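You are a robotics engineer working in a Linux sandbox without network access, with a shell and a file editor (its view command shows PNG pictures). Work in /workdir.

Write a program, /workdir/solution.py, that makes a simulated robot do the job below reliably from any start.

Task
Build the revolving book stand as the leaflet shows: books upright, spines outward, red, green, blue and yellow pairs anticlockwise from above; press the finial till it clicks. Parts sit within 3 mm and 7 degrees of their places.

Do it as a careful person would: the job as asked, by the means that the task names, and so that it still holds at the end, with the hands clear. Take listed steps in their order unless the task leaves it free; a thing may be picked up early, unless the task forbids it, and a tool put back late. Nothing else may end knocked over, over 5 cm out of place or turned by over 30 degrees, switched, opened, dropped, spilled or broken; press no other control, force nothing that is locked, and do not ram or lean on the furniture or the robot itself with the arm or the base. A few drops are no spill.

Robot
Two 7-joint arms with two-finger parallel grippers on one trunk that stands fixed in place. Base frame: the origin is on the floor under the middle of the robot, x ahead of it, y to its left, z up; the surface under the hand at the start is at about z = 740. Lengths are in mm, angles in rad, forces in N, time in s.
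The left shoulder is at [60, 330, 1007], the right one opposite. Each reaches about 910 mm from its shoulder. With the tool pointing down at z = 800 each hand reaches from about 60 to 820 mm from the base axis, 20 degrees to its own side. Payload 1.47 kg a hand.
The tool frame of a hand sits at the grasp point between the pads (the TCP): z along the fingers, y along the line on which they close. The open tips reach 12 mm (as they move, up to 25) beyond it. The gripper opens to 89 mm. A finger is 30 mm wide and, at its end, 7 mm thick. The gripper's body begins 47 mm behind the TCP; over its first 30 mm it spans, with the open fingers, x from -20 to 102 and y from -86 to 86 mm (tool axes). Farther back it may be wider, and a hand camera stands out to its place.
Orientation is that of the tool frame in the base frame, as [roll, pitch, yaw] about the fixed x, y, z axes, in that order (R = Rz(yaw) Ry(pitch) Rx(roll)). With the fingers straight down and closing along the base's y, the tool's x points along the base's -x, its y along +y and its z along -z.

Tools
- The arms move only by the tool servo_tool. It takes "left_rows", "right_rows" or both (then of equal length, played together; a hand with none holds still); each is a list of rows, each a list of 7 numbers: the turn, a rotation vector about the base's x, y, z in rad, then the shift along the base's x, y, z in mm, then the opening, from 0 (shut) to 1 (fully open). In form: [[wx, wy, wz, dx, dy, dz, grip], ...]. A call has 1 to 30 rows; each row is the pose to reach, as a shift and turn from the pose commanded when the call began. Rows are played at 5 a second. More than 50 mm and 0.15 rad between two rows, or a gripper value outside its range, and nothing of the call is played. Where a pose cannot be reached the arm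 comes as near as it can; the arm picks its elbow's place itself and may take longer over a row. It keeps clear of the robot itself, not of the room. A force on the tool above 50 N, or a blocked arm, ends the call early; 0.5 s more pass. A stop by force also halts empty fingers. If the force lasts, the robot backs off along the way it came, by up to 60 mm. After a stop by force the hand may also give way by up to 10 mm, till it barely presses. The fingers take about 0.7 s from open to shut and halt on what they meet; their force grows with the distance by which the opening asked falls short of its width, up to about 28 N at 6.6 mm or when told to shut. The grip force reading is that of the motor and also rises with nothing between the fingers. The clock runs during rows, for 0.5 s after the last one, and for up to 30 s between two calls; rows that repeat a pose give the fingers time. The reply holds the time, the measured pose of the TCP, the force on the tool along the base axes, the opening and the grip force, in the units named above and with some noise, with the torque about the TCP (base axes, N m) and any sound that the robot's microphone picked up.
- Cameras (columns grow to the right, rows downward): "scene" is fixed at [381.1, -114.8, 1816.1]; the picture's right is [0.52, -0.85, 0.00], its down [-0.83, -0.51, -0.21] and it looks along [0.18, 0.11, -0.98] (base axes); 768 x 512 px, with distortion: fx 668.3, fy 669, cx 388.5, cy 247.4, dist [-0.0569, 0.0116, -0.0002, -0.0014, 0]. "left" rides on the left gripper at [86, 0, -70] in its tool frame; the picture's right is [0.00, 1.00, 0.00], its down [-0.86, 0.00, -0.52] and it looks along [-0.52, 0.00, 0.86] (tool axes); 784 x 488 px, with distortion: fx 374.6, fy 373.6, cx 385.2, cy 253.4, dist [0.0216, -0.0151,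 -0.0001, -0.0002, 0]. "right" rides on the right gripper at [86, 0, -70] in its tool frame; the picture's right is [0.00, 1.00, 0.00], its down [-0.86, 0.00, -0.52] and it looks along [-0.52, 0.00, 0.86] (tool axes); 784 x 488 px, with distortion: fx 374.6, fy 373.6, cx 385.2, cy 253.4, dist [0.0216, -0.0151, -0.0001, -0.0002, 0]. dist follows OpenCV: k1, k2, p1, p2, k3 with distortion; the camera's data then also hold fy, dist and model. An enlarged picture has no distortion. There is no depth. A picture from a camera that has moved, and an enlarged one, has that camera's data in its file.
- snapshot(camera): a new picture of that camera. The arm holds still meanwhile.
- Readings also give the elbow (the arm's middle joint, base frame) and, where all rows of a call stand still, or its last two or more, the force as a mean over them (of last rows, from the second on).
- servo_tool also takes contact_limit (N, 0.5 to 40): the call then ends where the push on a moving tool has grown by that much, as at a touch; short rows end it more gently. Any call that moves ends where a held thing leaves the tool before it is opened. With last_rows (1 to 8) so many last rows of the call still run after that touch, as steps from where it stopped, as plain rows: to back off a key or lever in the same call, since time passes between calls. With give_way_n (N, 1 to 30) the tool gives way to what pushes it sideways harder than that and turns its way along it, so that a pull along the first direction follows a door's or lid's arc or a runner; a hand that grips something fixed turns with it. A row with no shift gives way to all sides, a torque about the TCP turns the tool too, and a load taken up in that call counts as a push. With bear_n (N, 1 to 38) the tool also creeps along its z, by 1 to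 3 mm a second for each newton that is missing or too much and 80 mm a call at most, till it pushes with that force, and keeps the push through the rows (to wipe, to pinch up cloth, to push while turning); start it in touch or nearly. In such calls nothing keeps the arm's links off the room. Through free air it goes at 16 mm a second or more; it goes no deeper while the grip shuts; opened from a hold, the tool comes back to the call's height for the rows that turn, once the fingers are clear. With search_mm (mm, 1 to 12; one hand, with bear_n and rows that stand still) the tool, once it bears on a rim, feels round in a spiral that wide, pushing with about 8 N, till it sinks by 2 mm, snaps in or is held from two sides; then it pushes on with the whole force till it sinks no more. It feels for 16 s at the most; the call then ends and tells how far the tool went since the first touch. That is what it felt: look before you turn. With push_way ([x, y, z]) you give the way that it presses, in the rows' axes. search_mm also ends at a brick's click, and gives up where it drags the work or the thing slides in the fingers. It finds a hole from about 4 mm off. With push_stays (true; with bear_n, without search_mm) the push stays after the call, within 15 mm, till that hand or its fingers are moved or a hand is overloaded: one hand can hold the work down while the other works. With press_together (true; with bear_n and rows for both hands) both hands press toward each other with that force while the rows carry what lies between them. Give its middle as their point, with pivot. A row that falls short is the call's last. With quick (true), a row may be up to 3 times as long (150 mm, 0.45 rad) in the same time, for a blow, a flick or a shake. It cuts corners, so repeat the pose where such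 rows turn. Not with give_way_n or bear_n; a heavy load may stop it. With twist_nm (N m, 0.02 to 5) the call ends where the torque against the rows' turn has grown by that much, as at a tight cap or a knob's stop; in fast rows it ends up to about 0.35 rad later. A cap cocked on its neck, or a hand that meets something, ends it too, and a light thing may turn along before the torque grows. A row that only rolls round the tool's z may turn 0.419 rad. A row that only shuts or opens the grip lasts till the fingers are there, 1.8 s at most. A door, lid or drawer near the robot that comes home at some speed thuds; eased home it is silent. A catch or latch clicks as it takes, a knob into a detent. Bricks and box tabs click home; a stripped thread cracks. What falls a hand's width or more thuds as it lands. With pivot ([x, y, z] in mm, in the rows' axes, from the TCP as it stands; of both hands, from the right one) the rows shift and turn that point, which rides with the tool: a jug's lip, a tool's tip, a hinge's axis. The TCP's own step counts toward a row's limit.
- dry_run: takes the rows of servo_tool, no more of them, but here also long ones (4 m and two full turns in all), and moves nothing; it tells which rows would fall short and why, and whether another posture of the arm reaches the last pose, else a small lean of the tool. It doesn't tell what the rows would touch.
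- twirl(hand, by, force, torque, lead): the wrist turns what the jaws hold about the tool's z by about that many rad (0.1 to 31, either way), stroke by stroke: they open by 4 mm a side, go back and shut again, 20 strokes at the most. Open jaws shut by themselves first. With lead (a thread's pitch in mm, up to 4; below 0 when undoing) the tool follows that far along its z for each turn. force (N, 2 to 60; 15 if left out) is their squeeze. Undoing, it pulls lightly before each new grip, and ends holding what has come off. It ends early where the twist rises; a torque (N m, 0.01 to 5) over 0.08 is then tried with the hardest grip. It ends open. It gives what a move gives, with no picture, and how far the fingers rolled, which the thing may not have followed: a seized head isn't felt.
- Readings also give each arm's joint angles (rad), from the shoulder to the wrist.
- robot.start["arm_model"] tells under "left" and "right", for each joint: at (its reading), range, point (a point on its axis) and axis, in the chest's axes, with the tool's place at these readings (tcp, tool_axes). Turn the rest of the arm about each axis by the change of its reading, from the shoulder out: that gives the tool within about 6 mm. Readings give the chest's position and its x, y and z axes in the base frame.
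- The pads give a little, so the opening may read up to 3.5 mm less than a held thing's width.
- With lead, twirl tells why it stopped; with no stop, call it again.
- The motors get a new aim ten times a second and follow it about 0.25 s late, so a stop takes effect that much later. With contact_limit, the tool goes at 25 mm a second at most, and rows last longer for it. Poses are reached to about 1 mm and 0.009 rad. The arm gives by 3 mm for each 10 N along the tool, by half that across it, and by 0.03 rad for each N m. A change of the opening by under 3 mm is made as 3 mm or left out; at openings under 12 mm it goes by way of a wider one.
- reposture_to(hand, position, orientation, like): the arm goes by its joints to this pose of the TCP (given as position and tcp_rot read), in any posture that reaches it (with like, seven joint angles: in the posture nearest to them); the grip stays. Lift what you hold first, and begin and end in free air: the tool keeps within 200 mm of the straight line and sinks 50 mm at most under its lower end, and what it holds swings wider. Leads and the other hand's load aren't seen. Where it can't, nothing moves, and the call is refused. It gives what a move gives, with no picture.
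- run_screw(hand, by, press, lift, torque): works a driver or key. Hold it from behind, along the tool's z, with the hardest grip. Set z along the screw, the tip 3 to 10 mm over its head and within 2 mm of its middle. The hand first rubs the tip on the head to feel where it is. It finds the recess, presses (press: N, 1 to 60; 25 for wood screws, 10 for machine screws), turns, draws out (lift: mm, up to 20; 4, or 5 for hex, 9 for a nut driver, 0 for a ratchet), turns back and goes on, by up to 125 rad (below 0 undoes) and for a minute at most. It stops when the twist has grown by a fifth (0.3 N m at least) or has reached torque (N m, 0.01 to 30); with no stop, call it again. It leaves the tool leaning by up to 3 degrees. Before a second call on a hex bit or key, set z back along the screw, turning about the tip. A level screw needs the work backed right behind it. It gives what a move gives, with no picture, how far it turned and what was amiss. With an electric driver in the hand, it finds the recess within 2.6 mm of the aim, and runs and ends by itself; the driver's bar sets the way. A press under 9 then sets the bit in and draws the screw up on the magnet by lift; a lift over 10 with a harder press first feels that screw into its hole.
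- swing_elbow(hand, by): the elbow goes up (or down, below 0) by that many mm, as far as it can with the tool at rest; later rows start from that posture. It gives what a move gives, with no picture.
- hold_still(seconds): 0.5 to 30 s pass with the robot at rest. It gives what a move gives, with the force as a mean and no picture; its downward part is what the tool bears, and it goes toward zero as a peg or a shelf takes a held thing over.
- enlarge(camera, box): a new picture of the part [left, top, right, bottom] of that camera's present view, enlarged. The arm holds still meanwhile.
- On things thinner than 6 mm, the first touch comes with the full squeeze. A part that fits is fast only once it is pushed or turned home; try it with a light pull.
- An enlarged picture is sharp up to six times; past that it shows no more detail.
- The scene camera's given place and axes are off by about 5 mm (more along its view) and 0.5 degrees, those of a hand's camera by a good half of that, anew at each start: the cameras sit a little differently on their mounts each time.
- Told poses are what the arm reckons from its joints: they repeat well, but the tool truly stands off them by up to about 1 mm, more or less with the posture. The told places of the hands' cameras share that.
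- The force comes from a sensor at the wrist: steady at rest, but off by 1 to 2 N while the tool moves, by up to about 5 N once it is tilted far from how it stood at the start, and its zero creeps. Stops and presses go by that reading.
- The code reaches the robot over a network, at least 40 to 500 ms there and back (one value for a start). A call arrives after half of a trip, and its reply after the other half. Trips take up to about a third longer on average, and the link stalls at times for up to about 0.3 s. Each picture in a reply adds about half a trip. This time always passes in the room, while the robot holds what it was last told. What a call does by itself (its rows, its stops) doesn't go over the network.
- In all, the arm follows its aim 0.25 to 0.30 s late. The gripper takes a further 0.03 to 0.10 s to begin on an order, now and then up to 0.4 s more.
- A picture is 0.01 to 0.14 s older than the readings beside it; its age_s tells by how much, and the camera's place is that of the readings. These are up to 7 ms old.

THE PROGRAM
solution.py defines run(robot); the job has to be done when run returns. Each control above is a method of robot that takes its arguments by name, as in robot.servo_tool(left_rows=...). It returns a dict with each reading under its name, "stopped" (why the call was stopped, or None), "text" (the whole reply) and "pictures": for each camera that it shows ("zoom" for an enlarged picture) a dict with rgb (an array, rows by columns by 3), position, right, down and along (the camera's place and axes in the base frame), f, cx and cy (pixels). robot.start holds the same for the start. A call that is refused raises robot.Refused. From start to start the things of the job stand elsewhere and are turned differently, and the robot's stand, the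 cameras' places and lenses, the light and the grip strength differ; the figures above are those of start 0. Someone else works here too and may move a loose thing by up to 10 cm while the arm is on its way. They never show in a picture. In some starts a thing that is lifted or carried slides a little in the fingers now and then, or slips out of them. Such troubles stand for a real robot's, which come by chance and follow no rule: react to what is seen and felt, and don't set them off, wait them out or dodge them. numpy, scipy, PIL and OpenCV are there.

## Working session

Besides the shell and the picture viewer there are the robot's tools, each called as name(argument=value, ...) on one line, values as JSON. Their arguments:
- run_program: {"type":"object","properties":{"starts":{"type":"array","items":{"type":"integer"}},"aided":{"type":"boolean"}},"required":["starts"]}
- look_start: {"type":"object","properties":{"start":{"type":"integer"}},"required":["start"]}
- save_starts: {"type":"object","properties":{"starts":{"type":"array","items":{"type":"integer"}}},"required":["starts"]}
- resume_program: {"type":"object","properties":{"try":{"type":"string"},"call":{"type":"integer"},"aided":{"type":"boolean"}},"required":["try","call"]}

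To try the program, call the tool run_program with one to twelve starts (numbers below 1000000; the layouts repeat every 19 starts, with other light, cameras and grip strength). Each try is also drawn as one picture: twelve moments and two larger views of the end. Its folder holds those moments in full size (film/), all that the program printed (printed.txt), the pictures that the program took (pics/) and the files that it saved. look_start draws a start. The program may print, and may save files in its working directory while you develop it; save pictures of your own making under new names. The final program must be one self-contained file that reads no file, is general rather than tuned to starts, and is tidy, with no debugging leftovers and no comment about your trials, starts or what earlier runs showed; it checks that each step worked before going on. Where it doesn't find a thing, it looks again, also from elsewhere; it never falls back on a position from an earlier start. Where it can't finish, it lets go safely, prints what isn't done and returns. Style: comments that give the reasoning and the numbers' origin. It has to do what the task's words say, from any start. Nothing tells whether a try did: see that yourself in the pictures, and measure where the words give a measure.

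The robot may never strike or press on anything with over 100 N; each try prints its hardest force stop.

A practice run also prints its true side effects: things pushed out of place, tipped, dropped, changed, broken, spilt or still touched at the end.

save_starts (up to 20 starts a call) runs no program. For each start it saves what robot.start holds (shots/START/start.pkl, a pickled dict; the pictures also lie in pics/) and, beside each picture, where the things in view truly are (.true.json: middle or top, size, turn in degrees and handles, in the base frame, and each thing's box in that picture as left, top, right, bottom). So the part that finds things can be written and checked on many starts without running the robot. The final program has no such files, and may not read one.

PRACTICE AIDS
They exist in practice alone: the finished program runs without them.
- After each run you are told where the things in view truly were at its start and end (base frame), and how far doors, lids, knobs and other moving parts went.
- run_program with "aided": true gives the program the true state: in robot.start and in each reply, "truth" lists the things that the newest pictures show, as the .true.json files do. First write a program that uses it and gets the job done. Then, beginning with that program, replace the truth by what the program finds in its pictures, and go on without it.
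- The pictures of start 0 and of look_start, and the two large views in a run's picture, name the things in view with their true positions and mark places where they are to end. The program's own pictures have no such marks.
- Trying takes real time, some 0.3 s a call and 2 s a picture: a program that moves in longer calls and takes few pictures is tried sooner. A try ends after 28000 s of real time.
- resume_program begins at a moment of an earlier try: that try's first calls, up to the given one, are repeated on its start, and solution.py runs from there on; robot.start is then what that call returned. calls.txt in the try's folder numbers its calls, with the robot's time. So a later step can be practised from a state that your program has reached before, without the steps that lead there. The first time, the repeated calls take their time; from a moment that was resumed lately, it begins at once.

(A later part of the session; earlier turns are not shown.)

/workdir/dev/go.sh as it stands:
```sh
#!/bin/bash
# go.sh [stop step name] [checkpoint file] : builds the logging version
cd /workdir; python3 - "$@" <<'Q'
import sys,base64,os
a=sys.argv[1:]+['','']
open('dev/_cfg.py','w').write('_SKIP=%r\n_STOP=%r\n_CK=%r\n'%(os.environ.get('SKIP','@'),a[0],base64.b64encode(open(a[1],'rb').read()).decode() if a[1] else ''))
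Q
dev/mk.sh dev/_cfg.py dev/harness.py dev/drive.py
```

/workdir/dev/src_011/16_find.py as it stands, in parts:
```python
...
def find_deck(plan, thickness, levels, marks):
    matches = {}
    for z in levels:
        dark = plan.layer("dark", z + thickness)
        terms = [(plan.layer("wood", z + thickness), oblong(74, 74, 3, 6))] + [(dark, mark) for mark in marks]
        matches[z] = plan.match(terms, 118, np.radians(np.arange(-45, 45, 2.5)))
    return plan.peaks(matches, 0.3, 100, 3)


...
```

```bash
cd /workdir && sed -i 's/return plan.peaks(matches, 0.3, 100, 3)/return plan.peaks(matches, 0.22, 100, 3)/' src/16_find.py && dev/go.sh && wc -l solution.py && cat src/20_hand.py
```

```text
2480 solution.py
# ---------------------------------------------------------------------------------------------
# One arm with its gripper and camera.
# ---------------------------------------------------------------------------------------------

# Fingertips and loads cross the table at this height, which clears the finished stand.
CROSSING = SPINDLE_TOP + 25


class Hand:
    """One arm, moved by whole poses in the base frame."""

    def __init__(self, robot, side):
        self.robot, self.side, self.sign = robot, side, 1 if side == "left" else -1
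        self.mount = Pose()             # how the camera truly sits, in its told axes
        self.balance = np.ones(3)
        self.thing = self.held = None   # the load, and its pose in the tool frame
        self.grasp = self.trace = None  # how it was taken, and where its edges showed just then
        self.asked_opening = FULL_OPENING
        self.clicked = False
        self.read(robot.start)
        self.aim = self.pose            # rows count from the commanded pose, so it is tracked here
        self.wide = View(robot.start["pictures"][side], self)
        self.from_camera = self.wide.told.inverse() @ self.pose

    def read(self, reply):
        def value(name):
            return reply[f"{self.side}_{name}"]
        self.reply = reply
        self.note(Pose(value("position"), Rotation.from_euler("xyz", value("tcp_rot")).as_matrix()))
        self.force, self.twist = np.array(value("ft_force"), float), value("moment")[2]
        self.opening = float(value("opening"))
        self.joints = np.array(value("joint angles"), float)
        self.clicked |= any(sound in str(reply.get("heard")) for sound in ("snap", "click"))

    def note(self, pose):
        self.pose = pose
        if self.thing:
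            self.thing.pose = pose @ self.held

    def look(self, points=None):
        """A new view. The arm still settles by some 0.3 mm after a move, which the camera's place tells."""
        picture = self.picture(points)
        camera = camera_pose(picture)
        self.from_camera = self.from_camera.toward(camera.inverse() @ self.pose, 0.1)
        self.note(camera @ self.from_camera)
        return View(picture, self)

    def picture(self, points):
        """Enlarged round the given points, if there are any."""
        if points is not None:
            pixels = self.wide.project((self.wide.tool @ self.pose.inverse())(points))
            size = np.array(self.wide.size, float)
            low, high = np.clip(pixels.min(0) - 25, 0, size), np.clip(pixels.max(0) + 25, 0, size)
            half = size / 2 * max(((high - low) / size).max(), 1 / 6)
            if half[0] < 0.45 * size[0]:
                middle = np.clip((low + high) / 2, half, size - half)
                box = np.r_[middle - half, middle + half].tolist()
                return self.robot.enlarge(camera=self.side, box=box)["pictures"]["zoom"]
        return self.robot.snapshot(camera=self.side)["pictures"][self.side]

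    def bearing(self, point):
        d = point - SHOULDER[self.side]
        return np.arctan2(d[1], d[0])

    def beside(self, tool, by):
        """The pose shifted along its closing line, to the side nearer the shoulder."""
        return tool.shifted(tool.R[:, 1] * np.copysign(by, tool.R[:, 1] @ (SHOULDER[self.side] - tool.p)))

    def spare_reach(self, tool):
        """By the arm's model the wrist lies 247 mm behind the TCP and 76 mm toward the shoulder,
        and at most 649 mm from it."""
        along, way = tool.R[:, 2], tool.p - 247 * tool.R[:, 2] - SHOULDER[self.side]
        return 649 - np.hypot(way @ along, norm(np.cross(way, along)) - 76)

    def within_reach(self, tool):
        for _ in range(3):
            tool = tool.shifted(turn_z(self.bearing(tool.p))[:, 0] * min(self.spare_reach(tool) - 6, 0))
        return tool

    def wrist(self, tool=None):
        """The last joint's angle, anticlockwise from above, now or foreseen for a pose. It is zero
        with the camera facing away from the forearm and ends at 3.05 rad either way."""
        now = self.joints[6] * self.sign
        if tool is None:
            return now
        return wrap(now + tool.yaw - self.aim.yaw - self.bearing(tool.p) + self.bearing(self.aim.p))

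    def strain(self, tool):
        """How awkward a pose is. The wrist bends with ease only to point the tool away from the arm."""
        ahead, aside, _ = tool.R[:, 2] @ turn_z(self.bearing(tool.p))
        return abs(self.wrist(tool)) + 3 * abs(aside) + 6 * max(-ahead, 0)

    def room(self, points, tool, opening):
        """The least margin of a pose, up to 15 mm: to these points, the table, and the arm's limits."""
        return min(15, clearance(points, tool, opening), lowest(tool, BODY_BOXES) - TRAY,
                   self.spare_reach(tool) - 4, 50 * (2.95 - abs(self.wrist(tool))))

    def rows(self, poses):
        """Poses as rows, whose turns run on smoothly past half a revolution."""
        rows, by = [], np.zeros(3)
        for pose in poses:
            short = turn_vector(pose.R @ self.aim.R.T)
            by = short if norm(short - by) < PI else short - 2 * PI * unit(short)
            rows.append(np.r_[by.round(3), (pose.p - self.aim.p).round(1), self.asked_opening / FULL_OPENING])
        return np.array(rows)

    def reaches(self, tool):
        """On the way to a tilted pose the wrist may pass straight and swing to its end, so the robot is asked."""
        if tool.R[2, 2] < -0.95:
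            return True
        start = self.lifted(self.aim)
        rows = self.rows([start, *self.leg(start, self.lifted(tool), 220)[::-3][::-1], tool])
        return "fall short" not in self.robot.dry_run(**{f"{self.side}_rows": rows.tolist()})["text"]

    def best_of(self, rated, margin):
        """The best of some rated poses, or one up to `margin` worse if only that is in reach."""
        rated = sorted(rated, key=lambda pair: -pair[0])[:20]
        return next((tool for worth, tool in rated if worth > rated[0][0] - margin and self.reaches(tool)), rated[0][1])

    def play(self, poses, **options):
        """Plays poses as rows; True if a touch or a force stopped them."""
        while poses:
            rows, poses, start = self.rows(poses[:20]), poses[20:], self.aim
            self.read(self.robot.servo_tool(**{f"{self.side}_rows": rows.tolist()}, **options))
            by, shift, stopped = rows[-1, :3], rows[-1, 3:6], self.reply["stopped"] or ""
            if self.thing and (self.opening < self.grasp.width / 2 or "left the tool" in stopped):
                thing, self.thing, self.aim = self.thing, None, self.pose
                raise Trouble(f"the {thing} slipped out of the fingers")
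            if stopped and "contact_limit" not in options:
                self.aim = self.pose
            else:
                # After a touch the commanded pose lies on the line, as far along as the tool got.
                share = (self.pose.p - start.p) @ shift / (shift @ shift + 1e-9) if stopped else 1
                self.aim = Pose(start.p + share * shift, turn(np.clip(share, 0, 1) * by) @ start.R)
            if stopped:
                return True
        return False

    def leg(self, start, stop, speed, via=()):
        """A way in steps of one row, turning in the sense that keeps the wrist off its end."""
        by = self.wrist(stop) - self.wrist(start) + self.bearing(stop.p) - self.bearing(start.p)
        lean = turn_vector(turn_z(-by) @ stop.R @ start.R.T)
        corners = np.vstack([start.p, *via, stop.p])
        run = np.r_[0, np.linalg.norm(np.diff(corners, axis=0), axis=1).cumsum()]
        count = int(max(run[-1] / (speed / 5), np.hypot(by, norm(lean)) / 0.14)) + 1
        return [self.within_reach(Pose([np.interp(share * run[-1], run, axis) for axis in corners.T],
                                       turn_z(share * by) @ turn(share * lean) @ start.R))
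                for share in np.arange(1, count + 1) / count]

    def go(self, stop, via=(), speed=220.0, opening=None):
        """Moves through free air, by way of the points `via`. If the arm falls short it is off
        the planned way, so it feels its way over the rest."""
        if opening is not None:
            self.asked_opening = opening
        poses, force = self.leg(self.aim, stop, speed, via), self.force
        for care in ({}, {"contact_limit": 8}):
            if self.play(poses + poses[-1:], **care):
                raise Trouble(f"the {self.side} arm was stopped: {self.reply['stopped']}")
            if norm(self.pose.p - self.aim.p) < 5 and self.pose.angle_to(self.aim) < 0.04:
                # Readings scatter round the commanded pose, so leaning on them keeps the reckoning true.
                self.aim = self.aim.toward(self.pose, 0.15)
                return
            self.aim = self.pose
            if norm(self.force) > norm(force) + 8:
                raise Trouble(f"the {self.side} arm met something")
            self.ease()
            poses = self.leg(self.aim, stop, speed / 2)
        raise OutOfReach(f"the {self.side} arm fell short of its aim")

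    def feel(self, tool, speed, limit):
        """Moves until the push has grown by `limit`; True if it did."""
        return self.play(self.leg(self.aim, tool, speed), contact_limit=limit)

    def set_opening(self, opening):
        self.asked_opening = min(opening, FULL_OPENING)
        self.play([self.aim])

    def lifted(self, tool, level=CROSSING):
        """The pose raised till fingers, camera and load are above a level."""
        low = lowest(tool, finger_boxes(18) + BODY_BOXES)
        if self.thing:
            low = min(low, self.thing.at(tool @ self.held).bottom)
        return tool.shifted(UP * max(level - low, 0))

    def rise(self, level=CROSSING):
        if self.lifted(self.aim, level).p[2] > self.aim.p[2] + 1:
            self.go(self.lifted(self.aim, level))

    def travel(self, tool, opening=None):
        """Up, across and down."""
        self.rise()
        if abs(self.joints[4]) > 2.4 or (abs(self.joints[2]) > PI / 2 and not self.thing):
            # Forearm or upper arm has turned over. That can be undone with the hand near the shoulder.
            near = tool_pose(SHOULDER[self.side] + 300 * turn_z(self.bearing(self.aim.p))[:, 0], heading_of(self.aim))
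            near = self.lifted(near, CROSSING + 50)
            self.play(self.leg(self.aim, near, 200))
            self.raise_elbow()
            self.straighten(near)
        self.ease()
        self.go(self.lifted(tool), opening=opening)
        self.ease()
        if tool.p[2] < self.aim.p[2] - 1:
            self.go(tool)

    def ease(self):
        """The elbow creeps sideways, most of all in tilted work, till some joint meets its end.
        The roll of the upper arm and of the forearm, zero with the elbow upright, tell of that."""
        upper, fore = abs(self.joints[[2, 4]])
        if (upper > 0.6 or fore > 0.3) and upper < PI / 2:
            self.raise_elbow()

    def raise_elbow(self):
        with suppress(self.robot.Refused):
            self.read(self.robot.swing_elbow(hand=self.side, by=150))

    def straighten(self, tool):
        """Goes by the joints to a pose, with the elbow upright over the arm."""
        bearing = self.bearing(tool.p)
        like = [-self.sign * bearing, 0.0, 0.0, 2.0, 0.0, 1.0, self.sign * wrap(heading_of(tool) - bearing)]
        try:
            self.read(self.robot.reposture_to(
                hand=self.side, position=tool.p.tolist(), like=[float(a) for a in like],
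                orientation=Rotation.from_matrix(tool.R).as_euler("xyz").tolist()))
            self.aim = self.pose if self.reply["stopped"] else tool
        except self.robot.Refused:
            self.go(tool)

    def hold(self, pose):
        """Notes that the load is now at this pose."""
        self.thing.pose, self.held = pose, self.pose.inverse() @ pose

    def slid(self, by):
        """Where the load would be after sliding by about so many mm. It sinks, and if it hangs to
        one side it swings down too; friction holds it as if at 19 mm from the pads' middle."""
        down = -self.pose.R[2] * (1, 0, 1)
        swing = np.cross(self.held(self.thing.shape.middle) - PADS, down) * (0, 1, 0) / 19 ** 2
        return nudged(self.pose, np.r_[down, swing] * by / (1 + 50 * norm(swing)), PADS) @ self.held

    def holding_at(self, goal):
        """The tool's pose that puts the load at `goal`."""
        return goal @ self.held.inverse()

    def settle(self, goal, within=0.6):
        """Brings the load's underside to `goal`. The joints move in steps worth up to 1 mm, while
        the readings are good to 0.1 mm, so the aim is nudged till a step falls near enough."""
        self.go(self.holding_at(goal), speed=120)
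        for _ in range(4):
            miss = at_height(goal.p - self.thing.pose.p, 0)
            if norm(miss) < within:
                break
            self.play([self.aim.shifted(0.5 * miss)])

    def lower(self, z, limit=4.0):
        """Lowers the load till it rests, which should be at the height `z`. Stops come 0.3 s late,
        so the first and last millimetres, where a touch is likely, go slowly."""
        for stop, speed, push in ((max(self.thing.pose.p[2] - 9, z + 4), 7, limit), (z + 4, 25, 2 * limit),
                                  (z - 4, 7, limit)):
            way = self.thing.pose.p[2] - stop
            if way > 1 and self.feel(self.aim.shifted(-UP * way), speed, push):
                break

    def draw_out(self, way, idle_force, idle_twist):
        """Lifts the load in short steps. Twisted by half a degree, a part binds in its rack and would
        take the tray along, so the hand yields whenever it bears 2 N more than the part's weight."""
        start, thing = self.aim, self.thing
        for _ in range(14):
            pull, risen = self.force - idle_force, (self.aim.p - start.p) @ way
            if -pull[2] > WEIGHTS.get(thing.shape, 0.5) + 2:
                self.go(Pose(self.aim.p - min(risen, 5) * way + at_height(0.2 * pull, 0),
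                             turn_z(0.004 * np.sign(self.twist - idle_twist)) @ self.aim.R))
            elif risen < 22:
                self.go(self.aim.shifted(way * (4 + risen)), speed=60)
            else:
                return
        self.feel(start, 15, WEIGHTS.get(thing.shape, 0.5) + 12)
        self.release()
        raise Trouble(f"the {thing} is stuck")

    def release(self, opening=None):
        self.thing = None
        self.set_opening(opening or self.grasp.opening)
```

run_program(starts=[148,149,150,151,153,154,155,156,157,158,159,160])

```text
start 148: the program ran to its end; ended at 1525 s after 867 calls; force stops 0; side effects: none; picture: runs/041_start148/film.png
truly, at the start (base frame, mm): weighted foot middle [532.0, -87.0, 818.0], turned -48.0 degrees; bearing ring middle [540.0, 115.0, 752.0], turned -92.0 degrees; lower deck middle [568.0, 263.0, 795.0], turned -92.0 degrees; top deck middle [402.0, 268.0, 759.0], turned -92.0 degrees; partition middle [350.0, 122.0, 792.0], turned -92.0 degrees; turned post middle [380.0, -241.0, 799.0], turned -90.0 degrees; miniature book middle [555.0, -296.0, 783.0], turned -87.0 degrees; miniature book middle [318.0, -341.0, 775.0], turned 165.0 degrees; partition middle [392.0, 120.0, 792.0], turned -92.0 degrees; turned post middle [380.0, -297.0, 799.0], turned -90.0 degrees; miniature book middle [463.0, -238.0, 783.0], turned -94.0 degrees; miniature book middle [652.0, -341.0, 775.0], turned -119.0 degrees; partition middle [434.0, 119.0, 792.0], turned -92.0 degrees; turned post middle [380.0, -353.0, 799.0], turned -90.0 degrees; miniature book middle [463.0, -412.0, 783.0], turned -88.0 degrees; miniature book middle [555.0, -238.0, 783.0], turned -92.0 degrees
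truly, at the end (base frame, mm): lower deck middle [521.0, -69.0, 813.0], turned -86.0 degrees; top deck middle [521.0, -70.0, 873.0], turned -86.0 degrees; partition middle [477.0, -59.0, 815.0], turned 4.0 degrees; turned post middle [452.0, -9.0, 821.0], turned 27.0 degrees; miniature book middle [477.0, -81.0, 816.0], turned -87.0 degrees; miniature book middle [480.0, -112.0, 816.0], turned -87.0 degrees; partition middle [566.0, -80.0, 815.0], turned 4.0 degrees; turned post middle [590.0, -130.0, 821.0], turned 26.0 degrees; turned post middle [581.0, 0.0, 821.0], turned -64.0 degrees; miniature book middle [564.0, -27.0, 816.0], turned 93.0 degrees; miniature book middle [565.0, -58.0, 816.0], turned 93.0 degrees; turned post middle [461.0, -138.0, 821.0], turned 71.0 degrees; finial middle [521.0, -70.0, 900.0], turned 177.0 degrees; polishing cloth middle [604.0, -635.0, 767.0], its own corners [[588.0, -620.0, 741.0], [626.0, -727.0, 748.0], [627.0, -575.0, 792.0], [626.0, -517.0, 741.0]], 19% lying open; book board middle [475.0, -325.0, 749.0], turned -90.0 degrees

start 149: the program ran to its end; ended at 1245 s after 857 calls; force stops 0; side effects: none; picture: runs/041_start149/film.png
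truly, at the start (base frame, mm): weighted foot middle [476.0, -55.0, 818.0], turned -173.0 degrees; bearing ring middle [598.0, 49.0, 744.0], turned -99.0 degrees; lower deck middle [569.0, 294.0, 795.0], turned -90.0 degrees; top deck middle [403.0, 294.0, 759.0], turned -90.0 degrees; partition middle [357.0, 146.0, 792.0], turned -90.0 degrees; turned post middle [380.0, -191.0, 799.0], turned -90.0 degrees; miniature book middle [555.0, -246.0, 783.0], turned -87.0 degrees; miniature book middle [435.0, -311.0, 783.0], turned 92.0 degrees; partition middle [399.0, 146.0, 792.0], turned -90.0 degrees; turned post middle [380.0, -247.0, 799.0], turned -90.0 degrees; miniature book middle [463.0, -188.0, 783.0], turned -94.0 degrees; miniature book middle [491.0, -422.0, 775.0], turned -63.0 degrees; partition middle [441.0, 146.0, 792.0], turned -90.0 degrees; turned post middle [380.0, -303.0, 799.0], turned -90.0 degrees; miniature book middle [543.0, -355.0, 783.0], turned 162.0 degrees; miniature book middle [539.0, -191.0, 783.0], turned -79.0 degrees
truly, at the end (base frame, mm): weighted foot middle [485.0, -41.0, 818.0], turned -171.0 degrees; bearing ring middle [485.0, -40.0, 762.0], turned -90.0 degrees; lower deck middle [485.0, -40.0, 813.0], turned -85.0 degrees; top deck middle [485.0, -41.0, 873.0], turned -85.0 degrees; turned post middle [415.0, 19.0, 821.0], turned 28.0 degrees; miniature book middle [442.0, -51.0, 816.0], turned -85.0 degrees; partition middle [441.0, -31.0, 815.0], turned 5.0 degrees; turned post middle [555.0, -100.0, 821.0], turned -108.0 degrees; miniature book middle [496.0, -84.0, 816.0], turned 4.0 degrees; miniature book middle [527.0, 3.0, 816.0], turned 94.0 degrees; miniature book middle [474.0, 3.0, 816.0], turned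 -176.0 degrees; miniature book middle [442.0, 1.0, 816.0], turned -175.0 degrees; finial middle [485.0, -41.0, 900.0], turned 5.0 degrees; polishing cloth middle [604.0, -584.0, 767.0], its own corners [[589.0, -569.0, 741.0], [626.0, -677.0, 748.0], [627.0, -525.0, 792.0], [626.0, -466.0, 741.0]], 19% lying open
Not right: partition 3 does not stand upright

start 150: the program ran to its end; ended at 1179 s after 810 calls; force stops 0; side effects: none; picture: runs/041_start150/film.png
truly, at the start (base frame, mm): weighted foot middle [490.0, -96.0, 818.0], turned -80.0 degrees; bearing ring middle [579.0, 103.0, 752.0], turned 172.0 degrees; lower deck middle [568.0, 243.0, 795.0], turned -90.0 degrees; top deck middle [402.0, 243.0, 759.0], turned -90.0 degrees; partition middle [355.0, 95.0, 792.0], turned -90.0 degrees; turned post middle [380.0, -241.0, 799.0], turned -90.0 degrees; miniature book middle [555.0, -296.0, 783.0], turned -87.0 degrees; miniature book middle [351.0, -483.0, 775.0], turned 37.0 degrees; partition middle [397.0, 95.0, 792.0], turned -90.0 degrees; turned post middle [380.0, -297.0, 799.0], turned -90.0 degrees; miniature book middle [421.0, -234.0, 783.0], turned 165.0 degrees; miniature book middle [652.0, -335.0, 775.0], turned 27.0 degrees; partition middle [439.0, 95.0, 792.0], turned -90.0 degrees; turned post middle [380.0, -353.0, 799.0], turned -90.0 degrees; miniature book middle [540.0, -482.0, 775.0], turned -34.0 degrees; miniature book middle [555.0, -238.0, 783.0], turned -92.0 degrees
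truly, at the end (base frame, mm): weighted foot middle [490.0, -88.0, 818.0], turned -79.0 degrees; lower deck middle [490.0, -88.0, 813.0], turned -88.0 degrees; top deck middle [490.0, -88.0, 873.0], turned -88.0 degrees; turned post middle [426.0, -155.0, 821.0], turned 159.0 degrees; miniature book middle [446.0, -129.0, 816.0], turned -89.0 degrees; miniature book middle [445.0, -97.0, 816.0], turned -89.0 degrees; turned post middle [423.0, -25.0, 821.0], turned 25.0 degrees; finial middle [490.0, -88.0, 900.0], turned 76.0 degrees; polishing cloth middle [604.0, -634.0, 767.0], its own corners [[589.0, -619.0, 741.0], [626.0, -727.0, 748.0], [628.0, -575.0, 792.0], [626.0, -516.0, 741.0]], 19% lying open; book board middle [475.0, -325.0, 749.0], turned -90.0 degrees

start 151: the program ran to its end; ended at 1134 s after 816 calls; force stops 0; side effects: none; picture: runs/041_start151/film.png
truly, at the start (base frame, mm): weighted foot middle [515.0, -93.0, 818.0], turned 106.0 degrees; bearing ring middle [526.0, 115.0, 752.0], turned 73.0 degrees; lower deck middle [568.0, 243.0, 795.0], turned -90.0 degrees; top deck middle [402.0, 243.0, 759.0], turned -90.0 degrees; partition middle [355.0, 95.0, 792.0], turned -90.0 degrees; turned post middle [380.0, -241.0, 799.0], turned -90.0 degrees; miniature book middle [543.0, -308.0, 783.0], turned -11.0 degrees; miniature book middle [558.0, -372.0, 783.0], turned -1.0 degrees; partition middle [397.0, 95.0, 792.0], turned -90.0 degrees; turned post middle [380.0, -297.0, 799.0], turned -90.0 degrees; miniature book middle [463.0, -238.0, 783.0], turned -94.0 degrees; miniature book middle [540.0, -481.0, 775.0], turned -94.0 degrees; partition middle [439.0, 95.0, 792.0], turned -90.0 degrees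; turned post middle [380.0, -353.0, 799.0], turned -90.0 degrees; miniature book middle [466.0, -481.0, 775.0], turned 119.0 degrees; miniature book middle [555.0, -238.0, 783.0], turned -92.0 degrees
truly, at the end (base frame, mm): weighted foot middle [507.0, -82.0, 818.0], turned 106.0 degrees; lower deck middle [507.0, -82.0, 813.0], turned -88.0 degrees; top deck middle [508.0, -82.0, 873.0], turned -88.0 degrees; partition middle [463.0, -70.0, 815.0], turned 2.0 degrees; turned post middle [570.0, -15.0, 821.0], turned -111.0 degrees; miniature book middle [464.0, -123.0, 816.0], turned -88.0 degrees; miniature book middle [463.0, -91.0, 816.0], turned -88.0 degrees; turned post middle [575.0, -145.0, 821.0], turned 2.0 degrees; miniature book middle [549.0, -125.0, 816.0], turned 1.0 degrees; turned post middle [440.0, -19.0, 821.0], turned 25.0 degrees; miniature book middle [552.0, -72.0, 816.0], turned 92.0 degrees; turned post middle [445.0, -149.0, 821.0], turned 114.0 degrees; finial middle [507.0, -82.0, 900.0], turned 93.0 degrees; polishing cloth middle [604.0, -635.0, 767.0], its own corners [[588.0, -620.0, 741.0], [626.0, -727.0, 748.0], [627.0, -575.0, 792.0], [626.0, -517.0, 741.0]], 19% lying open; book board middle [475.0, -325.0, 749.0], turned -90.0 degrees

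start 153: the program ran to its end; ended at 1400 s after 949 calls; force stops 0; side effects: none; picture: runs/041_start153/film.png
truly, at the start (base frame, mm): weighted foot middle [374.0, -179.0, 818.0], turned 20.0 degrees; bearing ring middle [479.0, 15.0, 752.0], turned -72.0 degrees; lower deck middle [513.0, 170.0, 795.0], turned -86.0 degrees; top deck middle [347.0, 158.0, 759.0], turned -86.0 degrees; partition middle [311.0, 7.0, 792.0], turned -86.0 degrees; turned post middle [322.0, -337.0, 799.0], turned -89.0 degrees; miniature book middle [498.0, -389.0, 783.0], turned -86.0 degrees; miniature book middle [604.0, -557.0, 775.0], turned -155.0 degrees; partition middle [353.0, 10.0, 792.0], turned -86.0 degrees; turned post middle [323.0, -393.0, 799.0], turned -89.0 degrees; miniature book middle [370.0, -334.0, 783.0], turned 35.0 degrees; miniature book middle [285.0, -589.0, 775.0], turned -111.0 degrees; partition middle [395.0, 13.0, 792.0], turned -86.0 degrees; turned post middle [324.0, -449.0, 799.0], turned -89.0 degrees; miniature book middle [477.0, -490.0, 783.0], turned 45.0 degrees; miniature book middle [497.0, -331.0, 783.0], turned -91.0 degrees
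truly, at the end (base frame, mm): weighted foot middle [383.0, -172.0, 818.0], turned 18.0 degrees; lower deck middle [383.0, -172.0, 813.0], turned -90.0 degrees; top deck middle [383.0, -173.0, 873.0], turned -90.0 degrees; partition middle [369.0, -216.0, 815.0], turned -90.0 degrees; turned post middle [448.0, -107.0, 821.0], turned -66.0 degrees; miniature book middle [339.0, -179.0, 816.0], turned -90.0 degrees; miniature book middle [338.0, -212.0, 816.0], turned -90.0 degrees; partition middle [340.0, -158.0, 815.0], turned 0.0 degrees; turned post middle [318.0, -107.0, 821.0], turned 46.0 degrees; partition middle [396.0, -129.0, 815.0], turned 90.0 degrees; turned post middle [318.0, -237.0, 821.0], turned 135.0 degrees; miniature book middle [428.0, -133.0, 816.0], turned 90.0 degrees; miniature book middle [376.0, -127.0, 816.0], turned 180.0 degrees; miniature book middle [344.0, -127.0, 816.0], turned 180.0 degrees; finial middle [383.0, -172.0, 900.0], turned 60.0 degrees; book board middle [419.0, -419.0, 749.0], turned -89.0 degrees
red book 1, attempt 1: the red book slipped out of the fingers
blue book 1, attempt 1: the blue book slipped out of the fingers
the top deck, attempt 1: the top deck slipped out of the fingers

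start 154: the program ran to its end; ended at 1230 s after 869 calls; force stops 0; side effects: none; picture: runs/041_start154/film.png
truly, at the start (base frame, mm): weighted foot middle [488.0, -44.0, 818.0], turned 7.0 degrees; bearing ring middle [524.0, 178.0, 752.0], turned 60.0 degrees; lower deck middle [518.0, 293.0, 795.0], turned -90.0 degrees; top deck middle [352.0, 293.0, 759.0], turned -90.0 degrees; partition middle [305.0, 145.0, 792.0], turned -90.0 degrees; turned post middle [349.0, -175.0, 799.0], turned -102.0 degrees; miniature book middle [509.0, -265.0, 783.0], turned -99.0 degrees; miniature book middle [377.0, -434.0, 775.0], turned 89.0 degrees; partition middle [347.0, 145.0, 792.0], turned -90.0 degrees; turned post middle [338.0, -230.0, 799.0], turned -102.0 degrees; miniature book middle [431.0, -189.0, 783.0], turned -106.0 degrees; miniature book middle [485.0, -379.0, 783.0], turned -98.0 degrees; partition middle [389.0, 145.0, 792.0], turned -90.0 degrees; turned post middle [326.0, -285.0, 799.0], turned -102.0 degrees; miniature book middle [377.0, -311.0, 783.0], turned -44.0 degrees; miniature book middle [521.0, -209.0, 783.0], turned -104.0 degrees
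truly, at the end (base frame, mm): weighted foot middle [488.0, -45.0, 818.0], turned 7.0 degrees; bearing ring middle [489.0, -45.0, 762.0], turned 56.0 degrees; lower deck middle [489.0, -45.0, 813.0], turned -87.0 degrees; top deck middle [488.0, -45.0, 873.0], turned -88.0 degrees; partition middle [477.0, -89.0, 815.0], turned -87.0 degrees; turned post middle [556.0, -107.0, 821.0], turned -20.0 degrees; miniature book middle [444.0, -55.0, 816.0], turned -87.0 degrees; miniature book middle [445.0, -85.0, 816.0], turned -88.0 degrees; partition middle [445.0, -33.0, 815.0], turned 2.0 degrees; turned post middle [421.0, 17.0, 821.0], turned 13.0 degrees; miniature book middle [530.0, -88.0, 816.0], turned 2.0 degrees; partition middle [500.0, -1.0, 815.0], turned 93.0 degrees; turned post middle [551.0, 23.0, 821.0], turned -99.0 degrees; miniature book middle [532.0, -4.0, 816.0], turned 92.0 degrees; partition middle [533.0, -57.0, 815.0], turned 3.0 degrees; turned post middle [427.0, -113.0, 821.0], turned 103.0 degrees
yellow book 2, attempt 1: the yellow book does not go down onto the deck

start 155: the program ran to its end; ended at 1211 s after 851 calls; force stops 0; side effects: none; picture: runs/041_start155/film.png
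truly, at the start (base frame, mm): weighted foot middle [517.0, -57.0, 818.0], turned -95.0 degrees; bearing ring middle [605.0, 69.0, 752.0], turned 31.0 degrees; lower deck middle [621.0, 208.0, 795.0], turned -90.0 degrees; top deck middle [452.0, 243.0, 759.0], turned -90.0 degrees; partition middle [405.0, 95.0, 792.0], turned -90.0 degrees; turned post middle [430.0, -241.0, 799.0], turned -90.0 degrees; miniature book middle [574.0, -300.0, 783.0], turned 53.0 degrees; miniature book middle [484.0, -350.0, 783.0], turned -105.0 degrees; partition middle [447.0, 95.0, 792.0], turned -90.0 degrees; turned post middle [430.0, -297.0, 799.0], turned -90.0 degrees; miniature book middle [513.0, -238.0, 783.0], turned -94.0 degrees; miniature book middle [605.0, -412.0, 783.0], turned -86.0 degrees; partition middle [489.0, 95.0, 792.0], turned -90.0 degrees; turned post middle [430.0, -353.0, 799.0], turned -90.0 degrees; miniature book middle [398.0, -480.0, 775.0], turned -14.0 degrees; miniature book middle [605.0, -238.0, 783.0], turned -92.0 degrees
truly, at the end (base frame, mm): lower deck middle [514.0, -70.0, 813.0], turned -88.0 degrees; top deck middle [514.0, -70.0, 873.0], turned -89.0 degrees; partition middle [559.0, -82.0, 815.0], turned 2.0 degrees; turned post middle [582.0, -133.0, 821.0], turned -133.0 degrees; miniature book middle [555.0, -114.0, 816.0], turned 1.0 degrees; miniature book middle [523.0, -114.0, 816.0], turned 1.0 degrees; turned post middle [578.0, -3.0, 821.0], turned -43.0 degrees; miniature book middle [558.0, -61.0, 816.0], turned 92.0 degrees; miniature book middle [558.0, -29.0, 816.0], turned 92.0 degrees; turned post middle [452.0, -137.0, 821.0], turned 69.0 degrees; finial middle [514.0, -70.0, 900.0], turned 91.0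 degrees

start 156: the program ran to its end; ended at 1571 s after 1045 calls; force stops 0; side effects: none; picture: runs/041_start156/film.png
truly, at the start (base frame, mm): weighted foot middle [490.0, -143.0, 818.0], turned -19.0 degrees; bearing ring middle [468.0, 72.0, 752.0], turned -146.0 degrees; lower deck middle [515.0, 195.0, 795.0], turned -92.0 degrees; top deck middle [349.0, 200.0, 759.0], turned -92.0 degrees; partition middle [298.0, 54.0, 792.0], turned -92.0 degrees; turned post middle [330.0, -291.0, 799.0], turned -90.0 degrees; miniature book middle [505.0, -346.0, 783.0], turned -87.0 degrees; miniature book middle [584.0, -463.0, 775.0], turned 162.0 degrees; partition middle [340.0, 53.0, 792.0], turned -92.0 degrees; turned post middle [330.0, -347.0, 799.0], turned -90.0 degrees; miniature book middle [413.0, -288.0, 783.0], turned -94.0 degrees; miniature book middle [352.0, -539.0, 775.0], turned -153.0 degrees; partition middle [382.0, 51.0, 792.0], turned -92.0 degrees; turned post middle [330.0, -403.0, 799.0], turned -90.0 degrees; miniature book middle [413.0, -462.0, 783.0], turned -88.0 degrees; miniature book middle [505.0, -288.0, 783.0], turned -92.0 degrees
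truly, at the end (base frame, mm): weighted foot middle [467.0, -124.0, 818.0], turned -21.0 degrees; lower deck middle [467.0, -123.0, 813.0], turned -88.0 degrees; top deck middle [467.0, -124.0, 873.0], turned -88.0 degrees; turned post middle [399.0, -61.0, 821.0], turned 48.0 degrees; miniature book middle [422.0, -133.0, 816.0], turned -88.0 degrees; miniature book middle [423.0, -164.0, 816.0], turned -88.0 degrees; partition middle [478.0, -80.0, 815.0], turned 92.0 degrees; turned post middle [404.0, -192.0, 821.0], turned 137.0 degrees; partition middle [423.0, -112.0, 815.0], turned 2.0 degrees; turned post middle [529.0, -56.0, 821.0], turned -65.0 degrees; miniature book middle [509.0, -82.0, 816.0], turned 92.0 degrees; turned post middle [534.0, -186.0, 821.0], turned 47.0 degrees; miniature book middle [457.0, -79.0, 816.0], turned -178.0 degrees; miniature book middle [425.0, -80.0, 816.0], turned -178.0 degrees; finial middle [467.0, -124.0, 900.0], turned 160.0 degrees; book board middle [425.0, -375.0, 749.0], turned -90.0 degrees
the finial, attempt 1: the left arm fell short of its aim
the finial, attempt 2: the left arm fell short of its aim
the finial, attempt 3: the left arm fell short of its aim
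the finial, attempt 4: the left arm fell short of its aim
the finial, attempt 5: the left arm fell short of its aim
the finial, attempt 6: the left arm fell short of its aim

start 157: the program ran to its end; ended at 1535 s after 939 calls; force stops 0; side effects: none; picture: runs/041_start157/film.png
truly, at the start (base frame, mm): weighted foot middle [555.0, -121.0, 818.0], turned -94.0 degrees; bearing ring middle [578.0, 79.0, 752.0], turned -179.0 degrees; lower deck middle [568.0, 193.0, 795.0], turned -90.0 degrees; top deck middle [402.0, 193.0, 759.0], turned -90.0 degrees; partition middle [355.0, 45.0, 792.0], turned -90.0 degrees; turned post middle [380.0, -291.0, 799.0], turned -90.0 degrees; miniature book middle [555.0, -346.0, 783.0], turned -87.0 degrees; miniature book middle [437.0, -528.0, 775.0], turned -6.0 degrees; partition middle [397.0, 45.0, 792.0], turned -90.0 degrees; turned post middle [380.0, -347.0, 799.0], turned -90.0 degrees; miniature book middle [438.0, -284.0, 783.0], turned 106.0 degrees; miniature book middle [510.0, -531.0, 775.0], turned -97.0 degrees; partition middle [439.0, 45.0, 792.0], turned -90.0 degrees; turned post middle [380.0, -403.0, 799.0], turned -90.0 degrees; miniature book middle [418.0, -401.0, 783.0], turned 171.0 degrees; miniature book middle [555.0, -288.0, 783.0], turned -92.0 degrees
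truly, at the end (base frame, mm): weighted foot middle [425.0, -124.0, 818.0], turned -97.0 degrees; lower deck middle [425.0, -124.0, 813.0], turned -95.0 degrees; top deck middle [426.0, -124.0, 873.0], turned -95.0 degrees; turned post middle [366.0, -54.0, 821.0], turned 49.0 degrees; miniature book middle [377.0, -159.0, 816.0], turned -95.0 degrees; miniature book middle [380.0, -128.0, 816.0], turned -95.0 degrees; turned post middle [496.0, -64.0, 821.0], turned -78.0 degrees; miniature book middle [461.0, -172.0, 816.0], turned -5.0 degrees; turned post middle [355.0, -183.0, 821.0], turned 175.0 degrees; miniature book middle [471.0, -120.0, 816.0], turned 85.0 degrees; miniature book middle [422.0, -78.0, 816.0], turned 175.0 degrees; finial middle [425.0, -124.0, 900.0], turned 12.0 degrees; book board middle [475.0, -375.0, 749.0], turned -90.0 degrees; polishing cloth middle [604.0, -684.0, 767.0], its own corners [[589.0, -669.0, 741.0], [626.0, -777.0, 748.0], [628.0, -625.0, 792.0], [626.0, -566.0, 741.0]], 19% lying open
post 2, attempt 1: the post slipped out of the fingers
post 2, attempt 2: the post does not sit in the fingers as it should

start 158: the program ran to its end; ended at 1307 s after 846 calls; force stops 0; side effects: none; picture: runs/041_start158/film.png
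truly, at the start (base frame, mm): weighted foot middle [548.0, 8.0, 818.0], turned 163.0 degrees; bearing ring middle [581.0, 205.0, 752.0], turned -94.0 degrees; lower deck middle [615.0, 351.0, 795.0], turned -94.0 degrees; top deck middle [449.0, 363.0, 759.0], turned -94.0 degrees; partition middle [392.0, 219.0, 792.0], turned -94.0 degrees; turned post middle [430.0, -141.0, 799.0], turned -90.0 degrees; miniature book middle [605.0, -196.0, 783.0], turned -87.0 degrees; miniature book middle [588.0, -246.0, 783.0], turned -65.0 degrees; partition middle [434.0, 216.0, 792.0], turned -94.0 degrees; turned post middle [430.0, -197.0, 799.0], turned -90.0 degrees; miniature book middle [513.0, -138.0, 783.0], turned -94.0 degrees; miniature book middle [390.0, -388.0, 775.0], turned 78.0 degrees; partition middle [476.0, 213.0, 792.0], turned -94.0 degrees; turned post middle [430.0, -253.0, 799.0], turned -90.0 degrees; miniature book middle [590.0, -381.0, 775.0], turned -94.0 degrees; miniature book middle [605.0, -138.0, 783.0], turned -92.0 degrees
truly, at the end (base frame, mm): weighted foot middle [472.0, 13.0, 818.0], turned 165.0 degrees; lower deck middle [472.0, 13.0, 813.0], turned -88.0 degrees; top deck middle [472.0, 13.0, 873.0], turned -88.0 degrees; partition middle [484.0, 57.0, 815.0], turned -88.0 degrees; turned post middle [405.0, 76.0, 821.0], turned 25.0 degrees; miniature book middle [516.0, 54.0, 816.0], turned 92.0 degrees; miniature book middle [517.0, 23.0, 816.0], turned 91.0 degrees; turned post middle [534.0, 81.0, 821.0], turned -88.0 degrees; miniature book middle [431.0, 56.0, 816.0], turned -178.0 degrees; miniature book middle [463.0, 58.0, 816.0], turned -178.0 degrees; finial middle [472.0, 13.0, 900.0], turned 112.0 degrees
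the finial, attempt 1: the finial is not where it was seen

start 159: the program ran to its end; ended at 1375 s after 844 calls; force stops 0; side effects: none; picture: runs/041_start159/film.png
truly, at the start (base frame, mm): weighted foot middle [494.0, -128.0, 818.0], turned -74.0 degrees; bearing ring middle [477.0, 42.0, 752.0], turned -96.0 degrees; lower deck middle [516.0, 187.0, 795.0], turned -96.0 degrees; top deck middle [351.0, 205.0, 759.0], turned -96.0 degrees; partition middle [288.0, 62.0, 792.0], turned -96.0 degrees; turned post middle [330.0, -291.0, 799.0], turned -90.0 degrees; miniature book middle [505.0, -346.0, 783.0], turned -87.0 degrees; miniature book middle [587.0, -417.0, 775.0], turned -2.0 degrees; partition middle [330.0, 58.0, 792.0], turned -96.0 degrees; turned post middle [330.0, -347.0, 799.0], turned -90.0 degrees; miniature book middle [413.0, -288.0, 783.0], turned -94.0 degrees; miniature book middle [605.0, -503.0, 775.0], turned 60.0 degrees; partition middle [372.0, 53.0, 792.0], turned -96.0 degrees; turned post middle [330.0, -403.0, 799.0], turned -90.0 degrees; miniature book middle [376.0, -539.0, 775.0], turned 56.0 degrees; miniature book middle [505.0, -288.0, 783.0], turned -92.0 degrees
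truly, at the end (base frame, mm): lower deck middle [478.0, -112.0, 813.0], turned -87.0 degrees; top deck middle [478.0, -112.0, 873.0], turned -87.0 degrees; turned post middle [546.0, -173.0, 821.0], turned 3.0 degrees; miniature book middle [433.0, -122.0, 816.0], turned -87.0 degrees; miniature book middle [435.0, -154.0, 816.0], turned -87.0 degrees; partition middle [523.0, -122.0, 815.0], turned 3.0 degrees; turned post middle [539.0, -43.0, 821.0], turned -64.0 degrees; partition middle [433.0, -101.0, 815.0], turned 3.0 degrees; turned post middle [417.0, -181.0, 821.0], turned 115.0 degrees; miniature book middle [520.0, -69.0, 816.0], turned 93.0 degrees; miniature book middle [523.0, -101.0, 816.0], turned 93.0 degrees; turned post middle [409.0, -50.0, 821.0], turned 48.0 degrees; miniature book middle [436.0, -70.0, 816.0], turned -177.0 degrees; miniature book middle [468.0, -68.0, 816.0], turned -177.0 degrees; finial middle [478.0, -112.0, 900.0], turned -168.0 degrees; book board middle [425.0, -375.0, 749.0], turned -90.0 degrees

start 160: the program ran to its end; ended at 1126 s after 823 calls; force stops 0; side effects: none; picture: runs/041_start160/film.png
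truly, at the start (base frame, mm): weighted foot middle [611.0, -104.0, 818.0], turned 174.0 degrees; bearing ring middle [602.0, 68.0, 752.0], turned 19.0 degrees; lower deck middle [618.0, 243.0, 795.0], turned -90.0 degrees; top deck middle [452.0, 243.0, 759.0], turned -90.0 degrees; partition middle [405.0, 95.0, 792.0], turned -90.0 degrees; turned post middle [430.0, -241.0, 799.0], turned -90.0 degrees; miniature book middle [573.0, -315.0, 783.0], turned 23.0 degrees; miniature book middle [521.0, -394.0, 783.0], turned -57.0 degrees; partition middle [447.0, 95.0, 792.0], turned -90.0 degrees; turned post middle [430.0, -297.0, 799.0], turned -90.0 degrees; miniature book middle [513.0, -238.0, 783.0], turned -94.0 degrees; miniature book middle [698.0, -340.0, 775.0], turned 159.0 degrees; partition middle [489.0, 95.0, 792.0], turned -90.0 degrees; turned post middle [430.0, -353.0, 799.0], turned -90.0 degrees; miniature book middle [365.0, -484.0, 775.0], turned -98.0 degrees; miniature book middle [605.0, -238.0, 783.0], turned -92.0 degrees
truly, at the end (base frame, mm): weighted foot middle [521.0, -70.0, 818.0], turned 172.0 degrees; bearing ring middle [521.0, -70.0, 762.0], turned 23.0 degrees; lower deck middle [521.0, -69.0, 813.0], turned -87.0 degrees; top deck middle [522.0, -70.0, 873.0], turned -87.0 degrees; miniature book middle [477.0, -79.0, 816.0], turned -87.0 degrees; miniature book middle [478.0, -111.0, 816.0], turned -88.0 degrees; turned post middle [454.0, -8.0, 821.0], turned 25.0 degrees; miniature book middle [563.0, -112.0, 816.0], turned 2.0 degrees; miniature book middle [531.0, -113.0, 816.0], turned 3.0 degrees; partition middle [477.0, -58.0, 815.0], turned 3.0 degrees; turned post middle [460.0, -137.0, 821.0], turned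 115.0 degrees; partition middle [510.0, -114.0, 815.0], turned -87.0 degrees; turned post middle [589.0, -131.0, 821.0], turned 24.0 degrees; finial middle [521.0, -70.0, 900.0], turned 177.0 degrees
```

```bash
cd /workdir && cp -r src keep/src_041 && cat dev/lg.sh && grep -n "STEP" runs/041_start149/printed.txt | tail -8 | cut -c1-150; grep -n "STEP\|PRINT" runs/041_start156/printed.txt | tail -10 | cut -c1-150; ls runs/041_start156 | head -20
```

```text
#!/bin/bash
# lg.sh RUN [from call] [to call] [egrep pattern]
awk -v a=${2:-0} -v b=${3:-99999} '$1>=a&&$1<=b' /workdir/runs/$1/log.txt | grep -E -- "${4:-.}" | sed 's/  */ /g; s/\[ /[/g; s/ \]/]/g; s/the force on the tool changed by as much.*/TOUCH/; s/(.contact_limit., /CL/' | cut -c1-${W:-200}
calls.txt
ck_0.pkl
ck_142.pkl
ck_171.pkl
ck_203.pkl
ck_234.pkl
ck_267.pkl
ck_293.pkl
ck_320.pkl
ck_348.pkl
ck_375.pkl
ck_401.pkl
ck_41.pkl
ck_442.pkl
ck_477.pkl
ck_515.pkl
ck_571.pkl
ck_608.pkl
ck_646.pkl
ck_66.pkl
```

```bash
cd /workdir && dev/lg.sh 041_start149 0 9999 'STEP|PRINT' | tail -8; dev/lg.sh 041_start156 0 9999 'STEP|PRINT' | tail -9; dev/lg.sh 041_start158 0 9999 'STEP|PRINT' | tail -3
```

```text
758 1100 STEP checking red book 1
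760 1101 STEP checking partition 1
766 1114 STEP checking partition 2
768 1118 STEP checking partition 3
785 1147 STEP checking partition 4
789 1153 STEP the top deck
814 1185 STEP the finial
855 1239 PRINT Not right: partition 3 does not stand upright
768 1221 STEP checking partition 4
771 1226 STEP the top deck
796 1260 STEP the finial
829 1314 PRINT the finial, attempt 1: the left arm fell short of its aim
863 1352 PRINT the finial, attempt 2: the left arm fell short of its aim
896 1387 PRINT the finial, attempt 3: the left arm fell short of its aim
929 1424 PRINT the finial, attempt 4: the left arm fell short of its aim
961 1459 PRINT the finial, attempt 5: the left arm fell short of its aim
992 1493 PRINT the finial, attempt 6: the left arm fell short of its aim
759 1169 STEP the top deck
785 1203 STEP the finial
789 1208 PRINT the finial, attempt 1: the finial is not where it was seen
```

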